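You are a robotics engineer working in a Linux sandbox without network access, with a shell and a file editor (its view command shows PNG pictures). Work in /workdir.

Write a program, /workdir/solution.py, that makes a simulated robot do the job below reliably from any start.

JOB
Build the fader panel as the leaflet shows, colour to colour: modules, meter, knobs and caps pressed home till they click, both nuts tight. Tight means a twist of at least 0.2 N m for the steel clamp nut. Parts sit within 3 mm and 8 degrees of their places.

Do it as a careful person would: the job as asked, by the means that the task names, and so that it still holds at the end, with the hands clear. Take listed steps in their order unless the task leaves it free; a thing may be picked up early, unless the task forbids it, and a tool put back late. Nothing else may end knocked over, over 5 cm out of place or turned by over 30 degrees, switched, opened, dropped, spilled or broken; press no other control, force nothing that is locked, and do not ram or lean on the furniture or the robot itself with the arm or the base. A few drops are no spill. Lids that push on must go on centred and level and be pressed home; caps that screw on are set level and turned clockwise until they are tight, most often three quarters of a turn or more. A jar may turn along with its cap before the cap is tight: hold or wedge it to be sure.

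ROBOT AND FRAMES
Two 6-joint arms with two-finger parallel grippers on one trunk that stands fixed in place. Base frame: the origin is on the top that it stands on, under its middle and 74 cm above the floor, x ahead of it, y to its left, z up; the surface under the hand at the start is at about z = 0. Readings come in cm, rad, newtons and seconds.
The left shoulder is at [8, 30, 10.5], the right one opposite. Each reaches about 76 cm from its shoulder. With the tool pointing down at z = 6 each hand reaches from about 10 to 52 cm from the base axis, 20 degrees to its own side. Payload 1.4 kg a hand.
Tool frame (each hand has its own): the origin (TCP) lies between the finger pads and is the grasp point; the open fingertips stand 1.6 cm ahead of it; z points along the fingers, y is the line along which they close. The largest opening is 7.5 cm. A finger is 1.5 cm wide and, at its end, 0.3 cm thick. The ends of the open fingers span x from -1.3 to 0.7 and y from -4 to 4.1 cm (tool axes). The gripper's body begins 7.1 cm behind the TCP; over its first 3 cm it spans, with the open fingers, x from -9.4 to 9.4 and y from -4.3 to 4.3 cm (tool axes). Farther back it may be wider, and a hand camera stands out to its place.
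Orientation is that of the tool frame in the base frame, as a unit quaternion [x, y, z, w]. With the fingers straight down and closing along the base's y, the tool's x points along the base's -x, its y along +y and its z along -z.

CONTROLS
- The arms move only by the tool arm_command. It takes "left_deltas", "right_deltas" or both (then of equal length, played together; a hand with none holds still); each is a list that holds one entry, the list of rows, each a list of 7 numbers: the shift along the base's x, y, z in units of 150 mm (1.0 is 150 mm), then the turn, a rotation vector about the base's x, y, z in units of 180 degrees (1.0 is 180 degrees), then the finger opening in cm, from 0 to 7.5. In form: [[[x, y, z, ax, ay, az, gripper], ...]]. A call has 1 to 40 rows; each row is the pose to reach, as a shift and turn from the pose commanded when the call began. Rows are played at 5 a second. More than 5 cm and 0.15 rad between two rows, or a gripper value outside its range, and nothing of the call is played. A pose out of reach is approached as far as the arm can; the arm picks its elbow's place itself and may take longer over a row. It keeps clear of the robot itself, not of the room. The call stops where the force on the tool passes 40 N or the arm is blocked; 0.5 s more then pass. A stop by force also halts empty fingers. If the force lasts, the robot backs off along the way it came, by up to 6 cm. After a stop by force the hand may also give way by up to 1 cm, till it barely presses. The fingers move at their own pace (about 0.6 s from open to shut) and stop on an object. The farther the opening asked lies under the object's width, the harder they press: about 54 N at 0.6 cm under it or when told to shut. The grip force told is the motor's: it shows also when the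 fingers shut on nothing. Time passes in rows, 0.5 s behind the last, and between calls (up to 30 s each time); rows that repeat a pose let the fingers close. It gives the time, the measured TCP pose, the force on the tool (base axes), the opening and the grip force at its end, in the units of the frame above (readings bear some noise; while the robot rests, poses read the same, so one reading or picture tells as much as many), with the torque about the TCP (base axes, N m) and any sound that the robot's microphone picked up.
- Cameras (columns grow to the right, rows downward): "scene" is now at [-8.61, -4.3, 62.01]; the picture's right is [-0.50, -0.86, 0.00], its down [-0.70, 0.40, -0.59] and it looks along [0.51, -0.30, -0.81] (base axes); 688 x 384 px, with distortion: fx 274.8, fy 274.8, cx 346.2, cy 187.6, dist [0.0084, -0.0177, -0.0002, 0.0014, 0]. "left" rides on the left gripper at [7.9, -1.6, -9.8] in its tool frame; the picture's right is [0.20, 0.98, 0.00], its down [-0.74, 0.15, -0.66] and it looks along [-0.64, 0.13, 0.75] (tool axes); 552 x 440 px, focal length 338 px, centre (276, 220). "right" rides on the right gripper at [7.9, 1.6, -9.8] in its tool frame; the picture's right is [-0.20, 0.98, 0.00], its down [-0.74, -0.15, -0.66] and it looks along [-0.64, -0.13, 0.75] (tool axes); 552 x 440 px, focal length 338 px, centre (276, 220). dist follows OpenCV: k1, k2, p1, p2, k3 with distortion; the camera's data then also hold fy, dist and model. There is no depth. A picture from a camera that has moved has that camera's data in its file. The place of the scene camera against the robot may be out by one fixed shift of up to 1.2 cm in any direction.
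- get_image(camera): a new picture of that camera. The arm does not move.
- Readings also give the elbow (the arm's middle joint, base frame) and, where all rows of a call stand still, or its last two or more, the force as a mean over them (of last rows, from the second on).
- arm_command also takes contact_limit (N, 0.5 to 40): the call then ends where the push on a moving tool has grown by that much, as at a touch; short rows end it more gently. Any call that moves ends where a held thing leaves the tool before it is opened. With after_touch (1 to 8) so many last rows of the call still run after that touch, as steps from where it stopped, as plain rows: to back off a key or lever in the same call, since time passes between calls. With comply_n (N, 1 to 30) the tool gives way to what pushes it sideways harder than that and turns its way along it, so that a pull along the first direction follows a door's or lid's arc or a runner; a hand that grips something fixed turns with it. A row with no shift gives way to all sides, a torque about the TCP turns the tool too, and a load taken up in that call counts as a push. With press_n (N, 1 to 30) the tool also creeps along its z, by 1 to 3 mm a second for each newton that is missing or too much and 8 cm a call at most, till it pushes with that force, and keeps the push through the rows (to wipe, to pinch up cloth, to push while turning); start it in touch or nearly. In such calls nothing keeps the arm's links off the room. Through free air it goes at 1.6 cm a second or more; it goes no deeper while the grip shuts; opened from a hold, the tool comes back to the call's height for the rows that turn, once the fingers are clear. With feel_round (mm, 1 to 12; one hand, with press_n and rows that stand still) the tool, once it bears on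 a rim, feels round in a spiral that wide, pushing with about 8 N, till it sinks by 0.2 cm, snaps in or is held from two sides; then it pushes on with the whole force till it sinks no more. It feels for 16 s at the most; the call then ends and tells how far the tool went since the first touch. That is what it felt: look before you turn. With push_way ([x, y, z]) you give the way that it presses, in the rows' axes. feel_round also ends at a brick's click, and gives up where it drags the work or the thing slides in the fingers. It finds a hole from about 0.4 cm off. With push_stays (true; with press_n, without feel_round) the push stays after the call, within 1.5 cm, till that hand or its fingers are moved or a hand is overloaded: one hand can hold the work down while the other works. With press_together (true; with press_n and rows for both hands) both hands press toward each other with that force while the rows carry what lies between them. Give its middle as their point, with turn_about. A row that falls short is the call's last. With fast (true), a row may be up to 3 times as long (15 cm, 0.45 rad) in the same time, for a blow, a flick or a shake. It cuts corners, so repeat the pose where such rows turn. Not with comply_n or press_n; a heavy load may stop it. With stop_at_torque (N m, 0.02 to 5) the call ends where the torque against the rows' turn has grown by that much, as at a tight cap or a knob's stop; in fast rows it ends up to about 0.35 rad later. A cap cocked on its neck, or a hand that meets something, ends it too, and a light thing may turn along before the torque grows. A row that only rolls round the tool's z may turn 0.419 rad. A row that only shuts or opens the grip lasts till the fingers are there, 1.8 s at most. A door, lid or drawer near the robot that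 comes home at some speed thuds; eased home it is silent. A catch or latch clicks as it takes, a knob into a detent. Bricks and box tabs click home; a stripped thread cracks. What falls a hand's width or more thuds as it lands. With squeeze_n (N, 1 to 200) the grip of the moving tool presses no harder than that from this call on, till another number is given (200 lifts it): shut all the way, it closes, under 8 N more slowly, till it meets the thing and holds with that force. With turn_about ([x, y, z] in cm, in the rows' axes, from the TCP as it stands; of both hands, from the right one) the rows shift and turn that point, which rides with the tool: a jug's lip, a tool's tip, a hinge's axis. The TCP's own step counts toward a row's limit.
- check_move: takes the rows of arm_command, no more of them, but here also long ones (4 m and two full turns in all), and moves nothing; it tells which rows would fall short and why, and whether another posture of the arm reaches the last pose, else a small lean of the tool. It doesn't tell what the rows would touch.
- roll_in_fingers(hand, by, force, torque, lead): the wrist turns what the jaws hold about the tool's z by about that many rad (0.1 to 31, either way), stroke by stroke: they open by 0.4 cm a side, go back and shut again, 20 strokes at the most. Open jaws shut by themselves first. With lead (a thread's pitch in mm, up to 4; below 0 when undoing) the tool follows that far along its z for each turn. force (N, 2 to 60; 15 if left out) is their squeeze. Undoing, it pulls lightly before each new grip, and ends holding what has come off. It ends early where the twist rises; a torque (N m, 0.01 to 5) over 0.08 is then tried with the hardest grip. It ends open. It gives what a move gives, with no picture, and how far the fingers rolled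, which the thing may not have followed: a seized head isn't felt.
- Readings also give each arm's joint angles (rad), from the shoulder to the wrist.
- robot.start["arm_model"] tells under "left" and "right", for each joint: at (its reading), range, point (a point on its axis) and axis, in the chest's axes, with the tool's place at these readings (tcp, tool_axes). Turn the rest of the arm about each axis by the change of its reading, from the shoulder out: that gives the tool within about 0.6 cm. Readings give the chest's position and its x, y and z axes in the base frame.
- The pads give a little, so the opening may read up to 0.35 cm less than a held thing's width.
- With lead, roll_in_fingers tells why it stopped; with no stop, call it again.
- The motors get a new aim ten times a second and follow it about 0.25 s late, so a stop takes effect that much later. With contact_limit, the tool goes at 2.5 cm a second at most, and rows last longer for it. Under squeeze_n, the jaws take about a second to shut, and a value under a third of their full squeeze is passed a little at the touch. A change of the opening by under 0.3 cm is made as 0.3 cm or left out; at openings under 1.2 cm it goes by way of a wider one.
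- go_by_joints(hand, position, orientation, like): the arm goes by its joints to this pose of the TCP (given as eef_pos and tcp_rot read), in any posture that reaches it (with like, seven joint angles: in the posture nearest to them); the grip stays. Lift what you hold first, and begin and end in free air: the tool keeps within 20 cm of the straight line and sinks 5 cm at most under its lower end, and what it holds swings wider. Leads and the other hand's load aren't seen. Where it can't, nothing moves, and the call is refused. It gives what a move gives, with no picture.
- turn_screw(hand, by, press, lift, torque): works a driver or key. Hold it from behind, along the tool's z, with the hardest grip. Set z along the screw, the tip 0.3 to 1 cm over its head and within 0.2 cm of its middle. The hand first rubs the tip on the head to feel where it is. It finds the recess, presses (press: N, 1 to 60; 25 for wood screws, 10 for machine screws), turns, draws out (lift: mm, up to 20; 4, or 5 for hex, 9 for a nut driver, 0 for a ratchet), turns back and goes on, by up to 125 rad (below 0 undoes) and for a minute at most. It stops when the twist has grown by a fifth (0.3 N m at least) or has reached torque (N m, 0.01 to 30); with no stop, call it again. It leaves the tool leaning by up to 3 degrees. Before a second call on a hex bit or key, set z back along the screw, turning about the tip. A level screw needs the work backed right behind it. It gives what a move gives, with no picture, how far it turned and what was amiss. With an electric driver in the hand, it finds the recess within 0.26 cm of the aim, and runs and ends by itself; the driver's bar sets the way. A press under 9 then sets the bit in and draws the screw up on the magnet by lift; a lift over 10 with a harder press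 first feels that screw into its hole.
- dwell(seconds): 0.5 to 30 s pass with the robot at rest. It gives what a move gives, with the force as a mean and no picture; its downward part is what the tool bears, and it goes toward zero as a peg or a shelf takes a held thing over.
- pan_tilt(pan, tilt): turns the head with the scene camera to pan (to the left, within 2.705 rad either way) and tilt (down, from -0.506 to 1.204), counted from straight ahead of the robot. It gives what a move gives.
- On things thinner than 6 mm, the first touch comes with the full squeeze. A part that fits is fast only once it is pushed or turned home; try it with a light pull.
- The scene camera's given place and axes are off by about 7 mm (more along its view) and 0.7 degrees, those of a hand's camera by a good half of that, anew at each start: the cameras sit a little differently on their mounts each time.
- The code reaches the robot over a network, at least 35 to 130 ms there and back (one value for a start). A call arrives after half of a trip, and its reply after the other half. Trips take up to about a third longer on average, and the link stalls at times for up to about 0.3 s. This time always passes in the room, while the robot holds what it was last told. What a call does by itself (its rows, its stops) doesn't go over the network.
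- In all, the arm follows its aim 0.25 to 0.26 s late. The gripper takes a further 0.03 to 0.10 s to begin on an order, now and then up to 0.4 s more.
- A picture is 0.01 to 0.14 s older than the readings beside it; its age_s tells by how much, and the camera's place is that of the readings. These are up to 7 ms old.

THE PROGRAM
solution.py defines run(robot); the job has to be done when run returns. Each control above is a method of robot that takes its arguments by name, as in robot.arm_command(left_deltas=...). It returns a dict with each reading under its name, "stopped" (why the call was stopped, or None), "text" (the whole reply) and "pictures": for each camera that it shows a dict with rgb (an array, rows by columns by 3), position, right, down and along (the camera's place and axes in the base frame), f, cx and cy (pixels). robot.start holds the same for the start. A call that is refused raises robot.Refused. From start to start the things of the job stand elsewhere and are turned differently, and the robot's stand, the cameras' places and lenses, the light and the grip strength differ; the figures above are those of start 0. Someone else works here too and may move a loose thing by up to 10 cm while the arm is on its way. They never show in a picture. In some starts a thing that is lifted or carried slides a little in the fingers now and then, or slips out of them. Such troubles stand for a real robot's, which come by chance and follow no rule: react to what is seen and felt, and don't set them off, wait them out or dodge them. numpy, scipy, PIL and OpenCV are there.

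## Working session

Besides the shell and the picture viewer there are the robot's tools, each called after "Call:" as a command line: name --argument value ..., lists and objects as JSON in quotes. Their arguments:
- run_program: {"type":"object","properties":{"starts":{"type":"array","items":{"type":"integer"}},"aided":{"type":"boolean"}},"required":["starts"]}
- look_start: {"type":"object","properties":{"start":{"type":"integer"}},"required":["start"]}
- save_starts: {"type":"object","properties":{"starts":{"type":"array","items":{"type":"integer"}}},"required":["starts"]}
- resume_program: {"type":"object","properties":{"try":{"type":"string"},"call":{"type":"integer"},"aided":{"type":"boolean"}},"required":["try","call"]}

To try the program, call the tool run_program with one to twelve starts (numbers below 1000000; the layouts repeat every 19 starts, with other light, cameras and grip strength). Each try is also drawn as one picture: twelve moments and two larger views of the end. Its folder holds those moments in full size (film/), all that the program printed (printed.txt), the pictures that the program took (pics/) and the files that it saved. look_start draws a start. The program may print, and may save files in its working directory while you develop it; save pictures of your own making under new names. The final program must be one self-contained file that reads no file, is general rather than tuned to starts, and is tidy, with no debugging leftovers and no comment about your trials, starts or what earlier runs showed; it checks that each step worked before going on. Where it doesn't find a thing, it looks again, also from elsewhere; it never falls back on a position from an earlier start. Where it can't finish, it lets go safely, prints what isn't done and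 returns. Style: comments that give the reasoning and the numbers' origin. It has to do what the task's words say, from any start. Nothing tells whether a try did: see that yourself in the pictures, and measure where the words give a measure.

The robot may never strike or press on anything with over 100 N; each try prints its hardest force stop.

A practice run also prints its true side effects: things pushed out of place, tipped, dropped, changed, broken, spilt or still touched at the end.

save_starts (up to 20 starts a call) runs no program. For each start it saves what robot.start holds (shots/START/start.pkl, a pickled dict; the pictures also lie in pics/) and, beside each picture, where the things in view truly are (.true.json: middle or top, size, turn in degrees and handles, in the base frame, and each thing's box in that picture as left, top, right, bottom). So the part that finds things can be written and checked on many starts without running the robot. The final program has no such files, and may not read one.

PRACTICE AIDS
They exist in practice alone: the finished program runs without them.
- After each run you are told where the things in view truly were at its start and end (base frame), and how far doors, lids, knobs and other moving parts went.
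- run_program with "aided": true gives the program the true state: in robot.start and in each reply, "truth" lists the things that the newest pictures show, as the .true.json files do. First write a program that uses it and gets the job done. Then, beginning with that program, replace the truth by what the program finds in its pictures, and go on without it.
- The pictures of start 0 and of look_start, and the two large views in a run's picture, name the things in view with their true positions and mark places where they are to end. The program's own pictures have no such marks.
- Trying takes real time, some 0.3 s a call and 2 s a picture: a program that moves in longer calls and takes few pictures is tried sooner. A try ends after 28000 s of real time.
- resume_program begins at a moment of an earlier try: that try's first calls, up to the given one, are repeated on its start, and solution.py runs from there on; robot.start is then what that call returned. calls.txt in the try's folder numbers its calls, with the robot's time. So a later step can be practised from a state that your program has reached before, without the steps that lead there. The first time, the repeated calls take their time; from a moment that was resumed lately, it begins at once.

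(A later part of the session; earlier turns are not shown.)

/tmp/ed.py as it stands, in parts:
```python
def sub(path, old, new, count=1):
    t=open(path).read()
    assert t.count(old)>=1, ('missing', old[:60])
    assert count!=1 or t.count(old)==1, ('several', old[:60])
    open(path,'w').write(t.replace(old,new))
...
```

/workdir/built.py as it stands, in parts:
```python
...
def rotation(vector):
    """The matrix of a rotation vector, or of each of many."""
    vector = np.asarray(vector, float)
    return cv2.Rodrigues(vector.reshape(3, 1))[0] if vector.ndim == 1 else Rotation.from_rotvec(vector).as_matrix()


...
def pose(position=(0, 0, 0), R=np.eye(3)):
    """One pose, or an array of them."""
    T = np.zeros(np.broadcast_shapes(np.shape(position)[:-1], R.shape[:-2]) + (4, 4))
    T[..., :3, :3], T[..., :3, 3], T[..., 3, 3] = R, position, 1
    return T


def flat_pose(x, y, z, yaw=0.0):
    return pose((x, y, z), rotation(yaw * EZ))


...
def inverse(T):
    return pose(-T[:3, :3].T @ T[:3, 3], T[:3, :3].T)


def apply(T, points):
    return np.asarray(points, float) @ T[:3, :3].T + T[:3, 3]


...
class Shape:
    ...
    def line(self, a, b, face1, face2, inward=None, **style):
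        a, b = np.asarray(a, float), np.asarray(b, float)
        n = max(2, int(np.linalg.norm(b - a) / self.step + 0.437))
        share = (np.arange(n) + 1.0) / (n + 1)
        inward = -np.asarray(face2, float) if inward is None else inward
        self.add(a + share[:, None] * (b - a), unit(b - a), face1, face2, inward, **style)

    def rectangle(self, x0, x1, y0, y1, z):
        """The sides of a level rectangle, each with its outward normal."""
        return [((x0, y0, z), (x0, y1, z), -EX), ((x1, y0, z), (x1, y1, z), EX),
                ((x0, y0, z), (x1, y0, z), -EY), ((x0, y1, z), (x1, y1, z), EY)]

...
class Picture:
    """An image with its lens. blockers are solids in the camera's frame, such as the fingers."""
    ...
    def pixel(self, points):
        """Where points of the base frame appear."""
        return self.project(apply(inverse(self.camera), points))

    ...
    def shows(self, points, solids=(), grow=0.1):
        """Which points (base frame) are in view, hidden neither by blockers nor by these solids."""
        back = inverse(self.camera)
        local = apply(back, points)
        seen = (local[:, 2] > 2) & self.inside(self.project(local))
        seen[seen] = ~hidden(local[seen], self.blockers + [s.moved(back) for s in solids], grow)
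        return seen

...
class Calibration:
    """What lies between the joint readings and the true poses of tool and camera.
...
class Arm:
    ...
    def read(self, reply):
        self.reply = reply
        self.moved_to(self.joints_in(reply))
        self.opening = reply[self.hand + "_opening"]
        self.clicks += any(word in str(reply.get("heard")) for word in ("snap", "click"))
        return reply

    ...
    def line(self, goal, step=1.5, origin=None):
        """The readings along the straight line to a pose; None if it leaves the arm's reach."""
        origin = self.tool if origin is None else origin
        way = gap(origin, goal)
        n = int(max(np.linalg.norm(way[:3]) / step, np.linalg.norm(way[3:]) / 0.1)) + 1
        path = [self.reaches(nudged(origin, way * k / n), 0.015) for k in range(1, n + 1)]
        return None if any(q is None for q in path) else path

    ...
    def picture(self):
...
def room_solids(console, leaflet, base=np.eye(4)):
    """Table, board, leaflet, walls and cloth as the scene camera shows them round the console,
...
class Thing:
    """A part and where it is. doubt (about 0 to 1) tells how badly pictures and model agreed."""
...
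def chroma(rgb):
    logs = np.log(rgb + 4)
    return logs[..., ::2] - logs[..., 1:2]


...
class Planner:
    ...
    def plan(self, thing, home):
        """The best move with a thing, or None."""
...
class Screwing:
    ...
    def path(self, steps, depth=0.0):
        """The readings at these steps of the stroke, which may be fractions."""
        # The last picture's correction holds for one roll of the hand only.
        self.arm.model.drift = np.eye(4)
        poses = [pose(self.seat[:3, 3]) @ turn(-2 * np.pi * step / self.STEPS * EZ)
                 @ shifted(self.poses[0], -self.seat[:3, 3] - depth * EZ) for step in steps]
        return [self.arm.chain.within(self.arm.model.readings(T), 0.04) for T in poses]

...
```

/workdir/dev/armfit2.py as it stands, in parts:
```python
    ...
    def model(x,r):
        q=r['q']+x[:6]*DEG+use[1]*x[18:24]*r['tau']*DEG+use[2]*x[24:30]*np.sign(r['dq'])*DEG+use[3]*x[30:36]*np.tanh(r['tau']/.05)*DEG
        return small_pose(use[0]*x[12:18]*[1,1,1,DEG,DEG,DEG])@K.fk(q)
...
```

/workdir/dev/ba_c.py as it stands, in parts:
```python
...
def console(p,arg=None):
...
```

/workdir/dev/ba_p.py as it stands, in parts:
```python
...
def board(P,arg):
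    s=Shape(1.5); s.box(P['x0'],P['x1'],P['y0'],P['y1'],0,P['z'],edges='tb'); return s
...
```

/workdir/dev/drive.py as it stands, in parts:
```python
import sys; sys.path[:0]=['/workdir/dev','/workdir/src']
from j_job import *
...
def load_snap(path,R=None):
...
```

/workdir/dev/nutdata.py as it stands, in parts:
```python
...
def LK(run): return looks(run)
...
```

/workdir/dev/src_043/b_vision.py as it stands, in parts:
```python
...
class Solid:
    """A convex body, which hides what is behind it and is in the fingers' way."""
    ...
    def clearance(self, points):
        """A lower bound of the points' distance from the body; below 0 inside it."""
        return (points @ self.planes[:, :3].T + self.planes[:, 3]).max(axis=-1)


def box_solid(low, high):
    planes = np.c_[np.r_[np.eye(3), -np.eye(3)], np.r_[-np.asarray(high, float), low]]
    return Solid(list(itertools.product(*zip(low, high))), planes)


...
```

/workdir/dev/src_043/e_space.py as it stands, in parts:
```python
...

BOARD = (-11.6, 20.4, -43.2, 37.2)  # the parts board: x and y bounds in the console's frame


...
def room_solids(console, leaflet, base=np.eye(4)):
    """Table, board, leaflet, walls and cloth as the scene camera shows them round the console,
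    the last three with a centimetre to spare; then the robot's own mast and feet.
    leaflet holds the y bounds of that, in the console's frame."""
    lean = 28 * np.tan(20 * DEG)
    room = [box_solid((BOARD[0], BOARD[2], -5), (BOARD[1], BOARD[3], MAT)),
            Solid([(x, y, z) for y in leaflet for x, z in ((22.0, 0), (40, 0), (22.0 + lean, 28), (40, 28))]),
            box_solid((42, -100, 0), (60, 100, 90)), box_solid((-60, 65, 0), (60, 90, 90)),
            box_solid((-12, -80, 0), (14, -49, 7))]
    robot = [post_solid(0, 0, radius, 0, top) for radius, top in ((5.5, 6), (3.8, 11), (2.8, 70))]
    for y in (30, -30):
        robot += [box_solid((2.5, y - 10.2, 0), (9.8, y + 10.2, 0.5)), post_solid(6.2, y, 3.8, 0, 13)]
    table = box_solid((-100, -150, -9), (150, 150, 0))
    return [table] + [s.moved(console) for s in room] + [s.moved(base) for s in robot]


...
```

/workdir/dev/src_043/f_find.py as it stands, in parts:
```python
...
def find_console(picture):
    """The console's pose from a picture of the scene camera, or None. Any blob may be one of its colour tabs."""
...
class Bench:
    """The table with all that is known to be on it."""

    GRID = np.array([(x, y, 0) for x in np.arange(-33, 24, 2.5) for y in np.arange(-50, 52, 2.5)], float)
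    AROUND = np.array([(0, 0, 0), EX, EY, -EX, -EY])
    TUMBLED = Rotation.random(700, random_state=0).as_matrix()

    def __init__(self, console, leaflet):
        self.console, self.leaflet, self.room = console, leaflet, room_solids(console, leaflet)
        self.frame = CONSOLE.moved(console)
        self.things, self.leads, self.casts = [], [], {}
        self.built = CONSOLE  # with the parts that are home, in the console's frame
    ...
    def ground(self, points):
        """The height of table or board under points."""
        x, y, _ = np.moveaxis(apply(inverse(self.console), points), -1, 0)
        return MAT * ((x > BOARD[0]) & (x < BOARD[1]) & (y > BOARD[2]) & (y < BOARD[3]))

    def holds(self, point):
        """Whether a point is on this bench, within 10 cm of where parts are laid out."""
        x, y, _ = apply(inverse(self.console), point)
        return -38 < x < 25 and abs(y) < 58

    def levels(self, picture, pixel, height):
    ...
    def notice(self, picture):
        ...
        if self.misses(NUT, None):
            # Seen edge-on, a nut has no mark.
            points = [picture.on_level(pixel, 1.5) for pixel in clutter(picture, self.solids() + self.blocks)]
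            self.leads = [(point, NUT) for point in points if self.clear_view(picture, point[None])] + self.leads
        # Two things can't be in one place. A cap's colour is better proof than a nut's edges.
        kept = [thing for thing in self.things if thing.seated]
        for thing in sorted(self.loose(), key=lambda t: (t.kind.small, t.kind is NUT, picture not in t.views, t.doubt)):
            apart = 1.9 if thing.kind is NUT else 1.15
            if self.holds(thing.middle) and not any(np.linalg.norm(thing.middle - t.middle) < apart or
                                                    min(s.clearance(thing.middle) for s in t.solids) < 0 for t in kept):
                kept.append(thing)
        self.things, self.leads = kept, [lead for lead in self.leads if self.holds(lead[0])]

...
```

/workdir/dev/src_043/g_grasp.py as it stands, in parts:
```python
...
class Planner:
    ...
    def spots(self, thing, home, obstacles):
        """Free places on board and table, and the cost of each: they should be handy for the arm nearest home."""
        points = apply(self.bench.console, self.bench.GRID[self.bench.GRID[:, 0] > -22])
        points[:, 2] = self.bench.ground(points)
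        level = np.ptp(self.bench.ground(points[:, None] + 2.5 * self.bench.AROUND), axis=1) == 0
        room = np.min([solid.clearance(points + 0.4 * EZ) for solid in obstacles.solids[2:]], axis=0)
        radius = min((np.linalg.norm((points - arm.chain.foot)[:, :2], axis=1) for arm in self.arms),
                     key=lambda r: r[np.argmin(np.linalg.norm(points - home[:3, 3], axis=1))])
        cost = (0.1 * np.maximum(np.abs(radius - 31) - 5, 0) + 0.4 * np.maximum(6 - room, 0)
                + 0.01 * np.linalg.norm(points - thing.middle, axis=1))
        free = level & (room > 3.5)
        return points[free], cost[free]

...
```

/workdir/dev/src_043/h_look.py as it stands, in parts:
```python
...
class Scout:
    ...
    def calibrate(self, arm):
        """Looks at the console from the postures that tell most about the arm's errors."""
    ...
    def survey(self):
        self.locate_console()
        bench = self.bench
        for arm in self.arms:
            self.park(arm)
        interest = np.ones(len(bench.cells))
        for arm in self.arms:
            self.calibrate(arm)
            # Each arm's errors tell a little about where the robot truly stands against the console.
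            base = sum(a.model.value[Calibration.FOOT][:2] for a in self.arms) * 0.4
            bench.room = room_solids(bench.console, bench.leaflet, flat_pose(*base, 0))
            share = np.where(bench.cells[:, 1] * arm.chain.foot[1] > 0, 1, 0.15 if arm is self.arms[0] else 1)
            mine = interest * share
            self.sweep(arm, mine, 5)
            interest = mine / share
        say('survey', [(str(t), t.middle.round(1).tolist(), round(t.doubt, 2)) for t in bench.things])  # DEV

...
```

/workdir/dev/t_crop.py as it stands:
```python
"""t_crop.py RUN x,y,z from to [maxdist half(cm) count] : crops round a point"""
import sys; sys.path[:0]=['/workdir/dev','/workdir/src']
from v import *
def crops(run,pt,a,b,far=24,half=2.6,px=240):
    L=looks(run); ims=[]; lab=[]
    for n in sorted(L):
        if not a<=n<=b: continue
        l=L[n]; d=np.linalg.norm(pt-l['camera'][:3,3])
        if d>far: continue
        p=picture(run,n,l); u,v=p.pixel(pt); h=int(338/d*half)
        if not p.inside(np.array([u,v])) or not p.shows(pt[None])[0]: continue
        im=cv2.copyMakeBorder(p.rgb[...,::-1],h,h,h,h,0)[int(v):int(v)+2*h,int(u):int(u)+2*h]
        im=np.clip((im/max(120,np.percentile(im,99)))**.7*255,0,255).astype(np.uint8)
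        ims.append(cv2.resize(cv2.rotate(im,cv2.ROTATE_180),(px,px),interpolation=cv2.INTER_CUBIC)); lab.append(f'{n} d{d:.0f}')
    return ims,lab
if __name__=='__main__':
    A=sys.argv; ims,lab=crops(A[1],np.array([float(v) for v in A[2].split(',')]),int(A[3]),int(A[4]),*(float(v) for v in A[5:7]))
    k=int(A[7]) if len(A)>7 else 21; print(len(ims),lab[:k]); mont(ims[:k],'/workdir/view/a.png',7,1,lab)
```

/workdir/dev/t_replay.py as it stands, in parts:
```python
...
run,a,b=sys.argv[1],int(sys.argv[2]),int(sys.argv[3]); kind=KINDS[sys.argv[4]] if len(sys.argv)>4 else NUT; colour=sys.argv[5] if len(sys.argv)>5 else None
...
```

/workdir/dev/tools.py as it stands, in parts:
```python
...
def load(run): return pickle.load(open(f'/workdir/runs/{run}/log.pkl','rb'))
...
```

View /workdir/runs/043_start44/film.png

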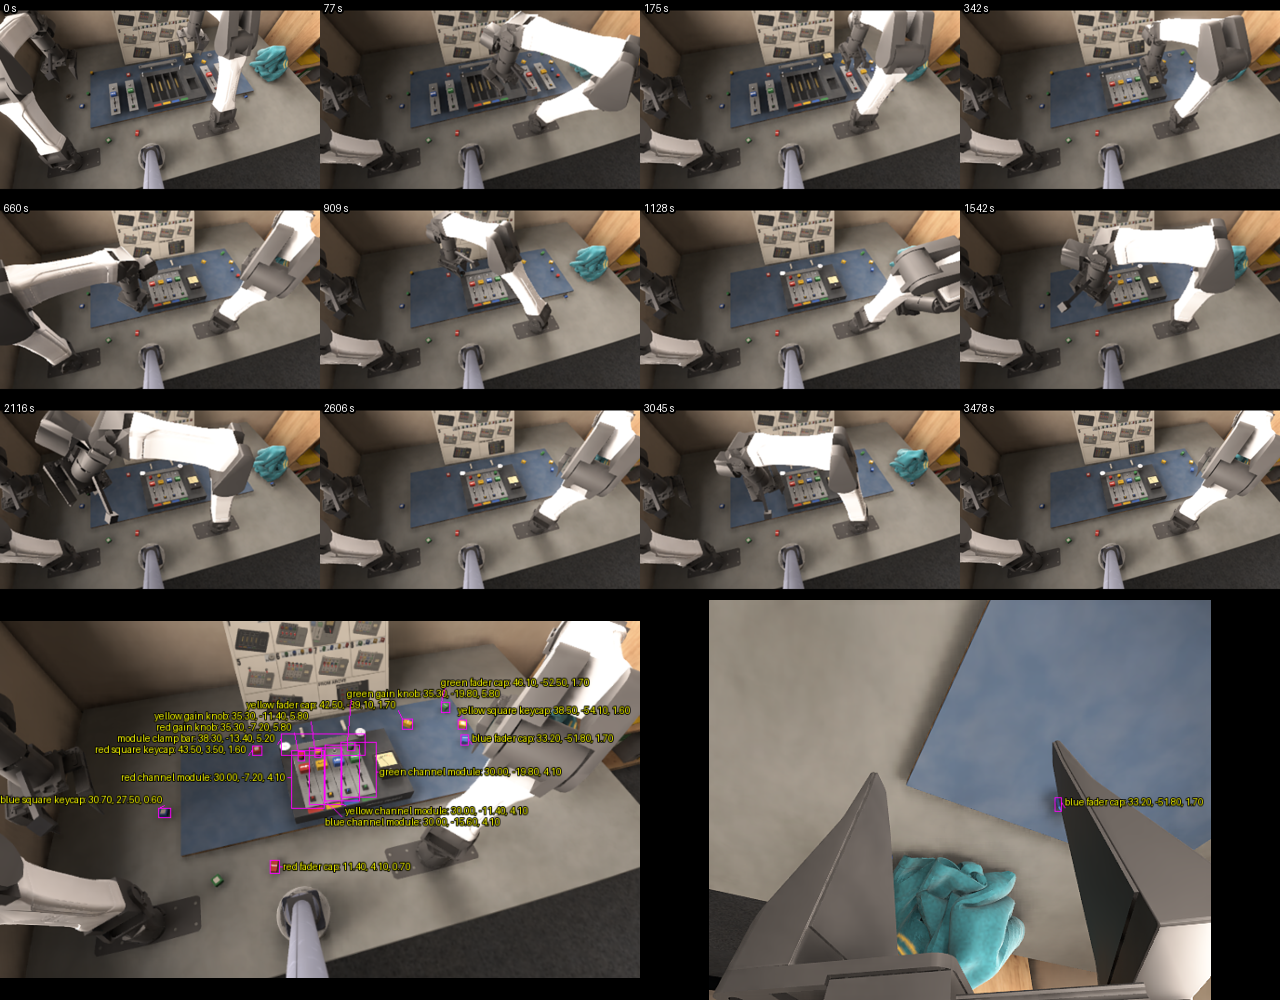

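```bash
cd /workdir/dev && python t_crop.py 043_start44 19.7,-68.2,0.8 860 2100 45 16 12
```

```text
36 ['866 d31', '872 d40', '972 d37', '978 d26', '981 d29', '1003 d32', '1054 d29', '1096 d42', '1102 d40', '1108 d42', '1131 d41', '1199 d23']
```

View /workdir/view/a.png

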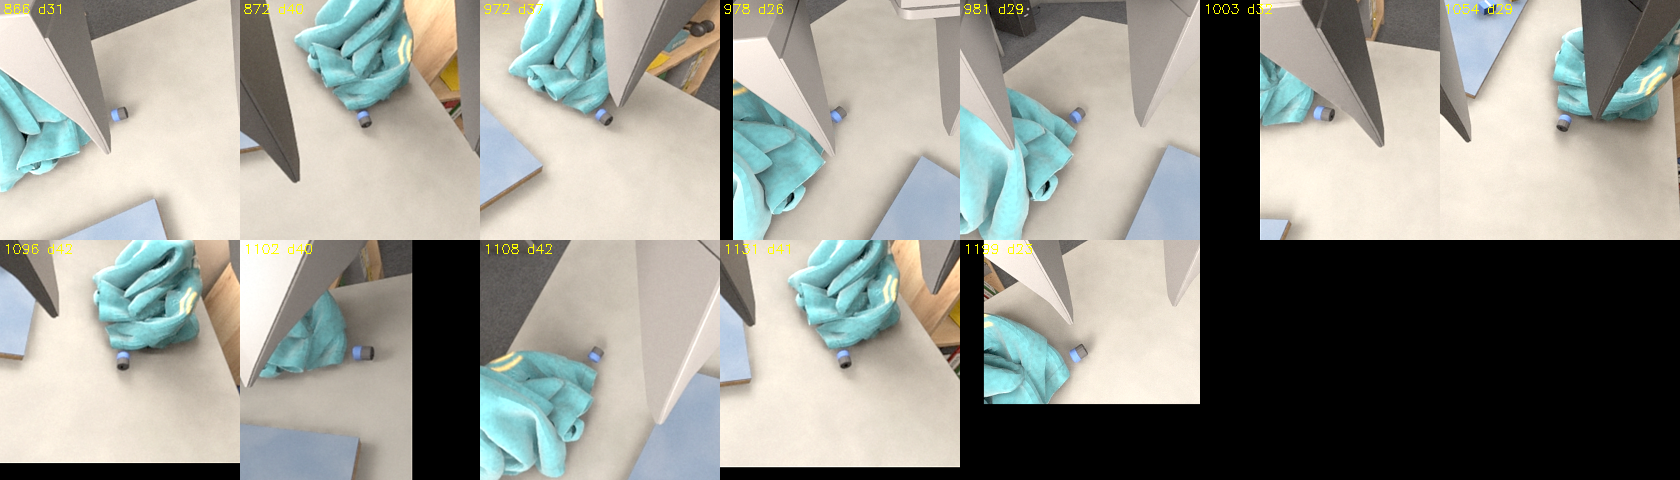

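```bash
cd /workdir/dev && cat > t_top.py <<'EOF'
"""top views (console frame) from the scene camera of all layouts"""
import sys,glob,pickle,json; sys.path[:0]=['/workdir/dev','/workdir/src']
from f_find import *
tiles=[]
xs=np.arange(45,-50,-0.4); ys=np.arange(75,-85,-0.4)
G=np.array([[(x,y,0) for y in ys] for x in xs],float)
for k in (0,3,5,8,10,11):
    s=pickle.load(open(f'/workdir/shots/{k}/start.pkl','rb')); p=Picture(s['pictures']['scene']); W=find_console(p)
    uv=p.pixel(apply(W,G.reshape(-1,3))).reshape(*G.shape[:2],2).astype(np.float32)
    im=cv2.remap(np.asarray(s['pictures']['scene']['rgb']).astype(np.uint8),uv[...,0],uv[...,1],cv2.INTER_LINEAR)
    for x in range(-40,41,10): cv2.line(im,(0,int((45-x)/.4)),(8,int((45-x)/.4)),(255,255,0))
    for y in range(-80,71,10): cv2.line(im,(int((75-y)/.4),0),(int((75-y)/.4),8),(255,255,0) if y else (255,0,0))
    cv2.rectangle(im,(int((75+49)/.4),int((45-14)/.4)),(int((75+80)/.4),int((45+12)/.4)),(255,0,0))
    cv2.putText(im,str(k),(5,25),0,0.6,(255,255,0)); tiles.append(im)
cv2.imwrite('/workdir/view/a.png',np.vstack([np.hstack(tiles[i:i+3]) for i in (0,3)])[...,::-1])
EOF
python t_top.py
```

```text
(no output)
```

View /workdir/view/a.png

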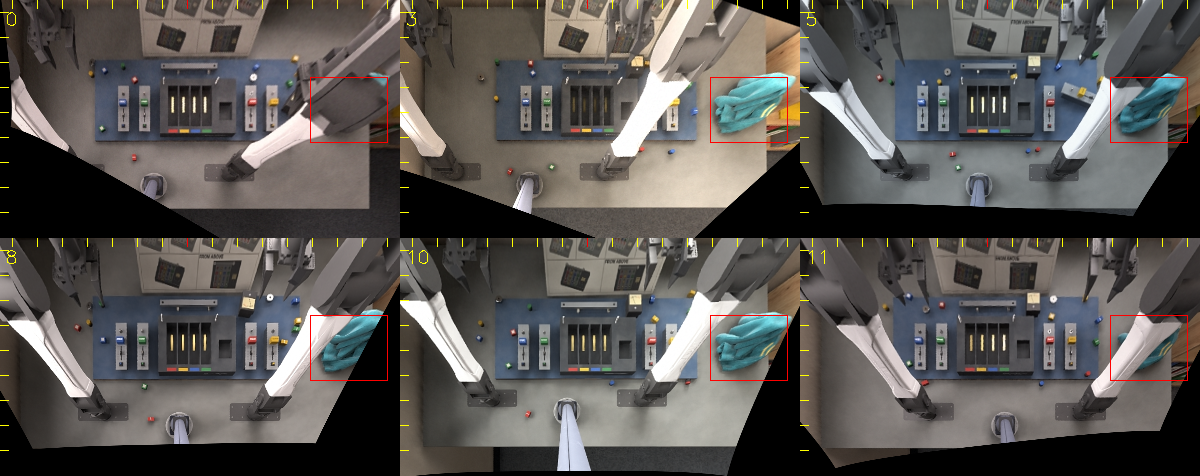

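```bash
cd /workdir/dev && cat > t_cloth.py <<'EOF'
from nutdata import *
from scipy.spatial import ConvexHull
for run in ['043_start44','042_start19']:
    L=LK(run)
    G=np.array([(x,y,z) for x in np.arange(-14,16,0.5) for y in np.arange(-78,-46,0.5) for z in np.arange(0.25,12,0.5)])
    yes=np.zeros(len(G)); no=np.zeros(len(G)); k=0
    for n in sorted(L):
        l=L[n]
        if l['load'] or np.linalg.norm(apply(l['console'],(0,-60,3))-l['camera'][:3,3])>55: continue
        p=picture(run,n,l)
        if not p.inside(p.pixel(apply(l['console'],(0,-60,3))),-50) or apply(inverse(p.camera),apply(l['console'],(0,-60,3)))[2]<5: continue
        c=chroma(p.soft); teal=((c[...,0]<-0.2)&(c[...,1]<0.15)).astype(np.uint8); teal=cv2.morphologyEx(teal,cv2.MORPH_CLOSE,np.ones((15,15)))
        W=apply(l['console'],G); ok=p.shows(W); uv=np.rint(p.pixel(W[ok])).astype(int); uv=np.clip(uv,0,(551,439))
        t=teal[uv[:,1],uv[:,0]]>0
        if t.sum()<50: continue
        yes[np.flatnonzero(ok)[t]]+=1; no[np.flatnonzero(ok)[~t]]+=1; k+=1
    inside=(yes>3)&(no<=0.12*yes)
    print(run,k,inside.sum())
    for z in np.arange(0.25,12,1.5):
        P=G[inside&(G[:,2]==z)][:,:2]
        if len(P)>5: print(z,P.min(0),P.max(0),cv2.approxPolyDP(cv2.convexHull(P.astype(np.float32)),0.7,True)[:,0].tolist())
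EOF
python t_cloth.py
```

```text
043_start44 71 17306
0.25 [ -8.  -69.5] [ 13.5 -51.5] [[12.0, -69.0], [13.5, -63.5], [5.0, -51.5], [-0.5, -52.0], [-8.0, -54.5], [-6.5, -61.5], [-3.0, -68.0], [3.5, -69.5]]
1.75 [ -8. -69.] [ 13. -51.] [[11.5, -67.0], [13.0, -62.0], [4.5, -51.5], [-1.5, -51.0], [-7.5, -53.0], [-8.0, -59.0], [-5.5, -65.0], [-3.0, -67.5], [7.0, -69.0]]
3.25 [ -7.5 -68.5] [ 12. -51.] [[10.5, -65.5], [12.0, -61.0], [4.0, -52.0], [1.0, -51.0], [-6.0, -52.0], [-7.5, -54.5], [-7.5, -60.5], [-4.5, -65.5], [6.0, -68.5]]
4.75 [ -7.  -67.5] [ 10.5 -51. ] [[10.5, -61.5], [9.5, -57.5], [5.5, -53.5], [0.5, -51.0], [-4.5, -51.0], [-6.5, -53.5], [-7.0, -61.0], [-4.0, -64.5], [5.5, -67.5], [8.5, -65.0]]
6.25 [ -6.5 -66.5] [  9. -51.] [[5.5, -66.0], [8.5, -62.0], [8.5, -57.0], [2.5, -52.0], [-4.0, -51.0], [-6.0, -53.0], [-6.0, -62.0], [1.5, -66.5]]
7.75 [ -5.5 -65.5] [  7.5 -51. ] [[3.5, -65.5], [7.5, -60.0], [7.0, -56.5], [2.5, -52.0], [-3.0, -51.0], [-5.5, -53.5], [-5.5, -58.5], [-1.0, -65.0]]
9.25 [ -4.5 -64.5] [  6.5 -51.5] [[1.5, -64.5], [6.5, -59.0], [6.0, -56.5], [2.5, -52.5], [-3.5, -51.5], [-4.5, -55.0], [-2.0, -63.0]]
10.75 [ -3. -62.] [  5.  -51.5] [[2.5, -62.0], [5.0, -57.0], [2.0, -53.0], [-1.0, -51.5], [-3.0, -52.5], [-2.0, -59.5], [-0.5, -62.0]]
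042_start19 81 12343
0.25 [ -7.5 -69. ] [ 13.5 -51.5] [[12.0, -69.0], [13.5, -63.0], [5.0, -51.5], [-7.5, -54.5], [-6.0, -61.5], [-2.5, -68.5]]
1.75 [ -8.  -68.5] [ 13.5 -51. ] [[12.0, -67.5], [13.5, -63.0], [13.0, -61.0], [5.5, -51.5], [-1.0, -51.0], [-7.5, -53.0], [-7.5, -59.5], [-5.0, -65.5], [-2.5, -68.0]]
3.25 [ -7.5 -67.5] [ 12.5 -51. ] [[11.5, -65.5], [12.5, -62.5], [12.0, -60.0], [3.5, -51.0], [-3.0, -51.0], [-7.0, -53.0], [-7.5, -60.0], [-3.5, -66.5], [4.5, -67.5]]
4.75 [ -7.  -68.5] [ 11.  -50.5] [[10.5, -63.5], [11.0, -59.0], [6.0, -53.5], [0.5, -50.5], [-5.5, -51.5], [-6.5, -53.0], [-7.0, -60.5], [-4.5, -64.5], [3.5, -68.5]]
6.25 [ -6.  -67.5] [  9.5 -50.5] [[9.5, -57.5], [5.5, -53.5], [1.0, -51.0], [-3.5, -50.5], [-6.0, -54.0], [-6.0, -62.0], [3.5, -67.5], [8.5, -63.0]]
7.75 [ -5.5 -66.5] [  8.5 -50.5] [[3.5, -66.5], [7.0, -63.0], [8.5, -57.5], [5.5, -54.0], [-3.5, -50.5], [-5.0, -53.0], [-5.5, -59.5], [-0.5, -65.5]]
9.25 [ -4.5 -65. ] [  7.  -52.5] [[5.5, -64.5], [7.0, -60.5], [6.5, -55.5], [0.0, -52.5], [-3.5, -53.5], [-4.5, -55.5], [-2.0, -62.5], [2.0, -65.0]]
10.75 [ -3. -64.] [  6.5 -52. ] [[4.5, -64.0], [6.5, -57.5], [6.0, -56.0], [-1.5, -52.0], [-3.0, -54.0], [-1.5, -61.0]]
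```

```bash
cd /workdir/dev && python - <<'EOF'
from ed import *
e='/workdir/src/e_space.py'; f='/workdir/src/f_find.py'; g='/workdir/src/g_grasp.py'; h='/workdir/src/h_look.py'
sub(e,"""BOARD = (-11.6, 20.4, -43.2, 37.2)  # the parts board: x and y bounds in the console's frame
""","""# Bounds of x and y in the console's frame: of the table as far as the arms reach, and of the parts board.
TABLE = (-38.5, 30, -72, 65)
BOARD = (-11.6, 20.4, -43.2, 37.2)
CLOTH = np.array([(12.5, -69.5), (14, -62.5), (5.3, -51), (-3, -50.5), (-8, -52.5), (-8.5, -59.5), (-3, -69)])


def inside(bounds, points):
    x, y, _ = np.moveaxis(points, -1, 0)
    return (x > bounds[0]) & (x < bounds[1]) & (y > bounds[2]) & (y < bounds[3])
""")
sub(e,"""    \"\"\"Table, board, leaflet, walls and cloth as the scene camera shows them round the console,
    the last three with a centimetre to spare; then the robot's own mast and feet.
""","""    \"\"\"Table, board, leaflet, walls and a heap of cloth as the cameras show them round the console,
    the last three with a little to spare; then the robot's own mast and feet.
""")
sub(e,"""            box_solid((-12, -80, 0), (14, -49, 7))]""","""            Solid([(*(share * corner + (1 - share) * CLOTH.mean(axis=0)), z)
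                   for corner in CLOTH for share, z in ((1, 0), (1, 5), (0.75, 9))])]""")
sub(f,"""np.arange(-33, 24, 2.5) for y in np.arange(-50, 52, 2.5)], float)""","""np.arange(-35.5, 29, 2.5) for y in np.arange(-70, 64, 2.5)], float)""")
sub(f,"""        x, y, _ = np.moveaxis(apply(inverse(self.console), points), -1, 0)
        return MAT * ((x > BOARD[0]) & (x < BOARD[1]) & (y > BOARD[2]) & (y < BOARD[3]))

    def holds(self, point):
        \"\"\"Whether a point is on this bench, within 10 cm of where parts are laid out.\"\"\"
        x, y, _ = apply(inverse(self.console), point)
        return -38 < x < 25 and abs(y) < 58
""","""        return MAT * self.over(BOARD, points)

    def over(self, bounds, points):
        return inside(bounds, apply(inverse(self.console), points))
""")
sub(f,"if self.holds(thing.middle) and not any(np.linalg.norm(thing.middle - t.middle) < apart or\n                                                    min(s.clearance(thing.middle) for s in t.solids) < 0 for t in kept):",
"if self.over(TABLE, thing.middle) and not any(\n                    np.linalg.norm(thing.middle - t.middle) < apart\n                    or min(s.clearance(thing.middle) for s in t.solids) < 0 for t in kept):")
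sub(f,"if self.holds(lead[0])]","if self.over(TABLE, lead[0])]")
sub(g,"""        points = apply(self.bench.console, self.bench.GRID[self.bench.GRID[:, 0] > -22])
""","""        # What slips on the way there should land well away from the table's edges.
        points = apply(self.bench.console, self.bench.GRID[inside((-22, 23, -42, 48), self.bench.GRID)])
""")
sub(h,"""        interest = np.ones(len(bench.cells))
        for arm in self.arms:
            self.calibrate(arm)""","""        # Parts are laid out on the board and round it.
        interest = 1.0 * bench.over((-34, 24, -51, 52), bench.cells)
        for arm in self.arms:
            self.calibrate(arm)""")
EOF
python - <<'EOF'
import re
s=open('/workdir/src/e_space.py').read()
print('inside' , [m.start() for m in re.finditer(r'\binside\b',open('/workdir/src/a_geometry.py').read()+open('/workdir/src/b_vision.py').read())])
EOF
grep -n "inside" ../src/*.py | cut -c1-170; grep -n "holds" ../src/*.py | cut -c1-150
```

```text
inside [3869, 13269, 13663, 15377, 17350]
../src/b_vision.py:27:        """A lower bound of the points' distance from the body; below 0 inside it."""
../src/b_vision.py:217:    def inside(self, uv, border=3):
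../src/b_vision.py:224:        seen = (local[:, 2] > 2) & self.inside(self.project(local))
../src/b_vision.py:256:            keep &= picture.inside(picture.project(point))
../src/b_vision.py:289:        contrast[~picture.inside(places[:, 1:-1], 1)] = 0
../src/e_space.py:13:def inside(bounds, points):
../src/f_find.py:125:    return uv, np.dstack([v * v - u * u, -2 * u * v]), seen * picture.inside(uv) * shape.weight[some]
../src/f_find.py:297:        return inside(bounds, apply(inverse(self.console), points))
../src/f_find.py:460:        if distance > 42 or not picture.inside(picture.pixel(core), -60):
../src/g_grasp.py:198:        points = apply(self.bench.console, self.bench.GRID[inside((-22, 23, -42, 48), self.bench.GRID)])
../src/h_look.py:311:                    shown = (distance < 43) & (-sight[:, 2] > 0.6 * distance) & lens.inside(lens.pixel(cells), 18)
../src/d_arm.py:118:        self.drift = np.eye(4)  # what the last picture showed beyond the model; it holds only near there
../src/e_space.py:26:    leaflet holds the y bounds of that, in the console's frame."""
../src/j_job.py:186:        # The last picture's correction holds for one roll of the hand only.
```

```bash
cd /workdir/dev && python t_replay.py 043_start44 860 1100 knob blue 2>&1 | tail; cat > t_p44.py <<'EOF'
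import sys; sys.path[:0]=['/workdir/dev','/workdir/src']
from drive import *
job=load_snap('/workdir/runs/043_start44/snap_1368.pkl'); B=job.bench
base_=sum(a.model.value[Calibration.FOOT][:2] for a in job.arms)*0.4
B.room=room_solids(B.console,B.leaflet,flat_pose(*base_,0))
home=B.console@flat_pose(POST_X['knob'],BAY_Y['blue'],KNOB.seat)
for yaw in range(0,360,45):
    R=rotation(yaw*DEG*EZ)@rotation(SIDE_Y); mid=apply(B.console,(-10.3,-54.7,0.8))
    t=Thing(KNOB,'blue',pose(mid-R@KNOB.middle,R))
    t0=time.time(); m=job.planner.plan(t,home)
    print(yaw,m and (m.arm.hand,m.direct,round(m.cost,1),m.width,np.degrees(np.arccos(-m.pick[2,2])).round()),round(time.time()-t0,1))
EOF
python t_p44.py
```

```text
900 0.0s [ 19.2 -69.    0.8] tilt  90 yaw   -5 d0.27 ? v2 leads 1
972 0.6s [ 19.5 -69.1   0.8] tilt  90 yaw   -5 d0.26 ? v3*37 leads 2
975 0.0s [ 19.5 -69.1   0.8] tilt  90 yaw   -5 d0.26 ? v3 leads 2
1003 0.6s [ 19.4 -69.1   0.8] tilt  90 yaw   -8 d0.24 ? v3*32 leads 2
1006 0.7s [ 19.4 -69.1   0.8] tilt  90 yaw   -8 d0.24 ? v3 leads 2
1054 1.1s [ 19.4 -68.9   0.8] tilt  90 yaw   -8 d0.21 ? v3*28 leads 2
1057 0.1s [ 19.4 -68.9   0.8] tilt  90 yaw   -8 d0.21 ? v3 leads 2
1096 1.7s [ 19.4 -68.7   0.8] tilt  90 yaw   -3 d0.21 ? v3*42 leads 2
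1099 0.0s [ 19.4 -68.7   0.8] tilt  90 yaw   -3 d0.21 ? v3 leads 2
leads []
0 ('right', False, 20.3, 1.6, 12.0) 2.6
45 ('right', False, 13.0, 1.6, 38.0) 3.1
90 ('right', False, 10.0, 1.6, 36.0) 0.9
135 ('right', False, 7.1, 1.6, 36.0) 1.6
180 ('right', False, 6.5, 1.6, 36.0) 0.8
225 ('right', False, 7.9, 1.6, 36.0) 2.0
270 ('right', False, 20.2, 1.66, 12.0) 2.3
315 ('right', False, 21.7, 1.66, 12.0) 2.4
```

```bash
cd /workdir/runs && for r in 38 40 41 45 54; do echo "== $r"; grep -B9 -A9 "TROUBLE" 043_start$r/dev.txt | grep -v "rest \[" | cut -c1-190; done
```

```text
== 38
755 1066s  ## dip knob [-0.31  0.39  0.06] 0.06 [-2.8  -0.71 -0.69] [-0.3 -0.2  4.1] 0.0
757 1067s    look left 0.79 750 2.0 [-0.   -0.    0.12] [-0.07 -0.1   0.02] load 0.92 [0.04 0.01 1.08] [-0.09 -3.47  0.03]
757 1067s   aim 9.1 0.24 [-0.35  0.43] [-2.54 -0.48 -0.71]
762 1070s    look left 0.79 759 1.3 [-0.01  0.02  0.05] [-0.02 -0.04  0.04] load 0.92 [0.03 0.01 1.09] [-0.04 -3.4   0.01]
762 1070s   aim 11.0 0.14 [-0.4   0.52] [-2.38 -0.35 -0.8 ]
767 1074s    look left 0.79 765 1.0 [0.   0.01 0.03] [-0.   -0.06 -0.01] load 0.92 [0.03 0.01 1.09] [-0.04 -3.45  0.02]
767 1074s   aim 11.0 0.13 [-0.39  0.53] [-2.39 -0.42 -0.98]
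770 1076s    look left 0.8 753 0.7 [-0.    0.02  0.  ] [0.02 0.   0.04] load 0.87 [0.01 0.01 1.1 ] [ 0.03 -4.39 -0.01]
770 1076s   aim 13.1 0.0 [-0.49  0.61] [-3.42 -0.55 -0.69]
770 1076s TROUBLE the yellow knob sits too badly in the fingers
773 1084s    look left 0.85 421 2.2 [0.07 0.07 0.01] [ 0.01 -0.09  0.17] load 0.93 [0.04 0.01 1.07] [-0.05 -3.91  0.01]
773 1084s  lay down at [22.39  3.91  1.79] 2 0.7
779 1090s    look left 0.87 577 1.2 [-0.04  0.   -0.02] [ 0.04 -0.02 -0.06]
779 1090s  plan yellow knob [22.16  4.29  1.84] 0 0.03 True ('right', True, 0.1, 0, 3.2)
784 1105s    look right 0.8 595 2.8 [ 0.06 -0.04 -0.  ] [-0.12 -0.11  0.09]
784 1105s  plan yellow knob [27.43 -0.04  1.79] 0 0.02 True ('right', True, 0.3, 0, 3.2)
787 1114s    look right 0.86 148 1.0 [ 0.03 -0.02  0.  ] [-0.02 -0.04  0.01]
787 1114s  plan yellow knob [27.39 -0.02  1.81] 0 0.05 True ('right', True, 0.0, 0, 3.2)
792 1120s  at pick [-0.01 -0.03  0.04] [-1.9 -2.  -0.8]
== 40
1140 1498s  at pick [-0.12  0.02  0.04] [0.53 0.27 1.18]
1141 1499s  gripped 1.9 1.9
1145 1502s    look right free 0.94 31 load 0.63 [-0.07 -0.03  1.63] [-0.41  0.49  0.5 ]
1149 1515s    look right 0.87 919 1.1 [ 0.   -0.02 -0.01] [-0.08 -0.    0.03] load 0.52 [-0.01 -0.02  1.54] [-0.2  -0.62  0.21]
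1149 1515s   aim 5.0 1.62 [-0.12 -0.24] [-2.1   4.16  0.8 ]
1154 1518s    look right 0.86 832 1.3 [-0.01  0.01 -0.01] [-0.02 -0.05  0.06] load 0.54 [-0.1  -0.03  1.61] [-0.29 -0.39  0.31]
1154 1518s   aim 3.9 0.51 [0.09 0.17] [-1.45  2.92 -1.76]
1156 1519s    refit 0.49
1156 1519s    look right 0.84 877 1.1 [0.   0.01 0.01] [ 0.01 -0.07 -0.02] load 0.66 [-0.12 -0.06  1.39] [0. 0. 0.]
1156 1519s TROUBLE the green keycap has shifted in the fingers
1159 1528s    look right free 0.0 0 load 0.52 [-0.12 -0.07  1.34] [-0.13 -0.59  0.17]
1159 1528s  lay down at [12.01  5.5   0.96] 88 16.5
1165 1534s    look right free 0.0 0
1165 1534s  plan green keycap [11.65  5.57  0.59] 0 0.07 True ('right', True, 0.1, 0, 3.5)
1168 1540s    look right free 0.83 15
1168 1540s  plan green keycap [11.64  5.61  0.55] 0 0.05 True ('right', True, 0.1, 0, 3.5)
1170 1543s  at pick [-0.05 -0.11 -0.02] [0.43 0.32 1.27]
1171 1544s  gripped 1.86 1.9
1174 1546s    look right free 0.0 0 load 0.8 [-0.   -0.01  1.16] [-0.06 -0.44  0.13]
== 41
1029 1338s    look right 0.85 668 0.3 [ 0.   -0.04  0.04] [-0.18 -0.15 -0.04] load 0.84 [ 0.08 -0.01  1.  ] [-0.22 -0.54  0.14]
1029 1338s  ## home fader cap right [-0.02 -0.01  0.07] 0.08 [-0.53  0.27 -0.74] cam [ 0.01  0.03 -0.07] -0.06
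1034 1342s    look right 0.82 911 1.3 [-0.03 -0.04 -0.02] [-0.07  0.07 -0.06]
1034 1342s  confirm green fader cap 0.91 65 [-0.01  0.04 -0.04] [ 0.09  0.48 -0.55]
1034 1342s ===== red keycap cpu 80
1034 1342s  plan red keycap [47.1  -0.18  1.52] 0 0.06 True ('left', True, 2.3, 12, 3.5)
1039 1356s    look left free 0.0 0
1039 1356s  plan red keycap [47.   -0.23  1.52] 0 0.05 True ('left', True, 2.1, 12, 3.5)
1045 1362s  at pick [ 0.43 -0.24  0.68] [ 1.  -0.3 -0.3]
1050 1368s TROUBLE the fingers didn't get the red keycap as planned
1050 1368s  inspect [47.   -0.23  1.52]
1053 1375s    look left free 0.69 32
1053 1375s  plan red keycap [47.3  -0.17  1.52] 0 0.05 True ('left', True, 2.3, 18, 3.5)
1056 1381s    look left free 0.0 0
1056 1381s  plan red keycap [46.86 -0.32  1.52] 0 0.09 True ('left', True, 2.3, 18, 3.5)
1062 1387s  at pick [-0.16  0.1  -0.12] [ 3.1 -2.4  1.4]
1063 1388s  gripped 1.84 1.9
1067 1391s    look left free 0.0 0 load 0.86 [-0.47 -0.02  1.39] [ 0.14  2.43 -0.  ]
1071 1400s    look left 0.83 1032 2.2 [-0.05  0.03 -0.03] [ 0.05 -0.08 -0.07] load 0.97 [-0.48 -0.03  1.33] [0.   0.32 0.19]
== 45
1204 1558s    look right 0.84 987 0.2 [-0.03  0.03  0.02] [0.09 0.04 0.03] load 0.92 [-0.09 -0.01  1.4 ] [-0.23 -0.76  0.08]
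1204 1558s  ## home keycap right [-0.01  0.    0.02] 0.03 [-0.87  0.02 -0.43] cam [-0.    0.01 -0.02] 0.0
1209 1562s    look right 0.81 1217 2.4 [-0.05  0.07  0.  ] [0.09 0.02 0.07]
1209 1562s  confirm yellow keycap 0.96 65 [-0.01  0.01  0.05] [ 0.11 -0.42 -0.42]
1209 1562s ===== blue keycap cpu 108
1209 1562s  plan blue keycap [44.43 25.01  0.93] 90 0.27 False ('left', False, 9.0, 36, 2.5999999999999996)
1214 1575s    look left free 0.0 0
1214 1575s  plan blue keycap [44.25 25.05  0.97] 90 0.28 True ('left', False, 8.7, 36, 2.5999999999999996)
1219 1582s  at pick [ 0.58 -0.24  0.94] [6.3 4.2 5.6]
1222 1585s TROUBLE the fingers didn't get the blue keycap as planned
1222 1585s  inspect [44.25 25.05  0.97]
1225 1592s    look left free 0.0 0
1225 1592s  plan blue keycap [44.39 24.96  1.05] 90 0.19 False ('left', False, 7.3, 36, 3.0)
1228 1602s    look left 0.86 190 1.5 [ 0.04 -0.02  0.05] [-0.06 -0.05  0.08]
1228 1602s  plan blue keycap [44.3  25.    1.07] 90 0.19 True ('left', False, 7.2, 36, 3.0)
1233 1608s  at pick [ 0.33  0.15 -0.07] [ 2.1  0.  -1. ]
1234 1608s  gripped 1.85 1.9
1237 1611s    look left 0.88 217 0.8 [0.01 0.   0.  ] [-0.01  0.02  0.05] load 0.93 [-0.29 -0.01  1.22] [ 0.2  -0.43 -0.22]
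1240 1622s    look left free 0.49 33 load 0.98 [-0.28 -0.01  1.21] [ 0.25  0.3  -0.28]
== 54
413 556s    look right free 0.0 0
413 556s  plan nut [ 51.37 -44.52   0.86] 19 0.34 False ('right', True, 5.6, 6, 3.62)
416 565s    look right free 0.0 0
416 565s  plan nut [ 51.37 -44.52   0.86] 19 0.32 False ('right', True, 5.6, 6, 3.62)
420 578s    look right free 0.0 0
420 578s  plan nut [ 51.25 -44.46   0.86] 19 0.34 True ('right', True, 5.6, 6, 3.62)
423 589s    look right free 0.0 0
423 589s  plan nut [ 51.28 -44.52   0.86] 19 0.33 True ('right', True, 5.4, 6, 3.62)
427 596s  at pick [-0.43  0.1   0.77] [ 5.1 -0.6  7.6]
431 600s TROUBLE the fingers didn't get the nut as planned
431 600s  inspect [ 51.28 -44.52   0.86]
434 609s    look right free 0.0 0
434 609s  plan nut [ 51.37 -44.48   0.86] 19 0.34 False ('right', True, 6.1, 6, 3.2199999999999998)
437 621s    look right free 0.0 0
437 621s  plan nut [ 51.34 -44.55   0.86] 19 0.32 False ('right', False, 6.7, 13, 3.2199999999999998)
441 635s    look right free 0.0 0
441 635s  plan nut [ 51.19 -44.41   0.86] 19 0.32 True ('right', False, 7.0, 13, 3.2199999999999998)
445 647s    look right free 0.0 0
445 647s  plan nut [ 51.46 -44.46   0.86] 19 0.32 True ('right', True, 6.4, 6, 3.2199999999999998)
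```

```bash
cd /workdir/runs && grep -H "left the fingers\|isn't seen in the fingers" 029_*/dev.txt 034_*/dev.txt 037_*/dev.txt 042_*/dev.txt 043_*/dev.txt | grep TROUBLE | cut -c1-130; grep -H "held thing left" 0{29,34,37,42,43}_*/dev.txt | cut -c1-110; ls -d 0{29,34,37,42,43}_* | wc -l
```

```text
029_start0/dev.txt:113 152s TROUBLE the yellow module has left the fingers
034_start24/dev.txt:1097 1448s TROUBLE the green fader cap has left the fingers
037_start24/dev.txt:250 373s TROUBLE the meter has left the fingers
037_start24/dev.txt:332 479s TROUBLE the nut has left the fingers
037_start33/dev.txt:1115 1468s TROUBLE the blue keycap has left the fingers
037_start34/dev.txt:110 200s TROUBLE the red module has left the fingers
037_start34/dev.txt:126 223s TROUBLE the red module has left the fingers
042_start19/dev.txt:191 275s TROUBLE the blue module has left the fingers
042_start43/dev.txt:326 440s TROUBLE the clamp bar has left the fingers
042_start43/dev.txt:1023 1419s TROUBLE the green fader cap has left the fingers
042_start43/dev.txt:1082 1570s TROUBLE the green fader cap isn't seen in the fingers
042_start43/dev.txt:1083 1571s TROUBLE in freeing the green fader cap has left the fingers
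043_start44/dev.txt:859 1144s TROUBLE the blue knob has left the fingers
029_start4/dev.txt:763 1038s    ! arm_command stopped in row 1 (right hand): the held thing left the tool; the
034_start20/dev.txt:597 798s    ! arm_command stopped in row 1 (left hand): the held thing left the tool; the 
034_start20/dev.txt:597 798s TROUBLE the left arm was stopped: stopped in row 1 (left hand): the held thing le
034_start20/dev.txt:598 799s    ! go_by_joints stopped (left hand): the held thing left the tool; the commande
034_start24/dev.txt:1097 1448s    ! arm_command stopped in row 7 (right hand): the held thing left the tool; t
037_start24/dev.txt:250 373s    ! arm_command stopped in row 8 (right hand): the held thing left the tool; the
037_start24/dev.txt:332 479s    ! arm_command stopped in row 17 (right hand): the held thing left the tool; th
037_start33/dev.txt:1115 1468s    ! arm_command stopped in row 4 (right hand): the held thing left the tool; t
037_start34/dev.txt:110 200s    ! arm_command stopped in row 4 (right hand): the held thing left the tool; the
037_start34/dev.txt:126 223s    ! arm_command stopped in row 8 (right hand): the held thing left the tool; the
042_start19/dev.txt:191 275s    ! arm_command stopped in row 13 (right hand): the held thing left the tool; th
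042_start43/dev.txt:326 440s    ! arm_command stopped in row 4 (right hand): the held thing left the tool; the
042_start43/dev.txt:1023 1419s    ! arm_command stopped in row 34 (right hand): the held thing left the tool; 
042_start43/dev.txt:1083 1571s    ! arm_command stopped in row 1 (right hand): the held thing left the tool; t
043_start44/dev.txt:859 1144s    ! arm_command stopped in row 22 (right hand): the held thing left the tool; t
40
```

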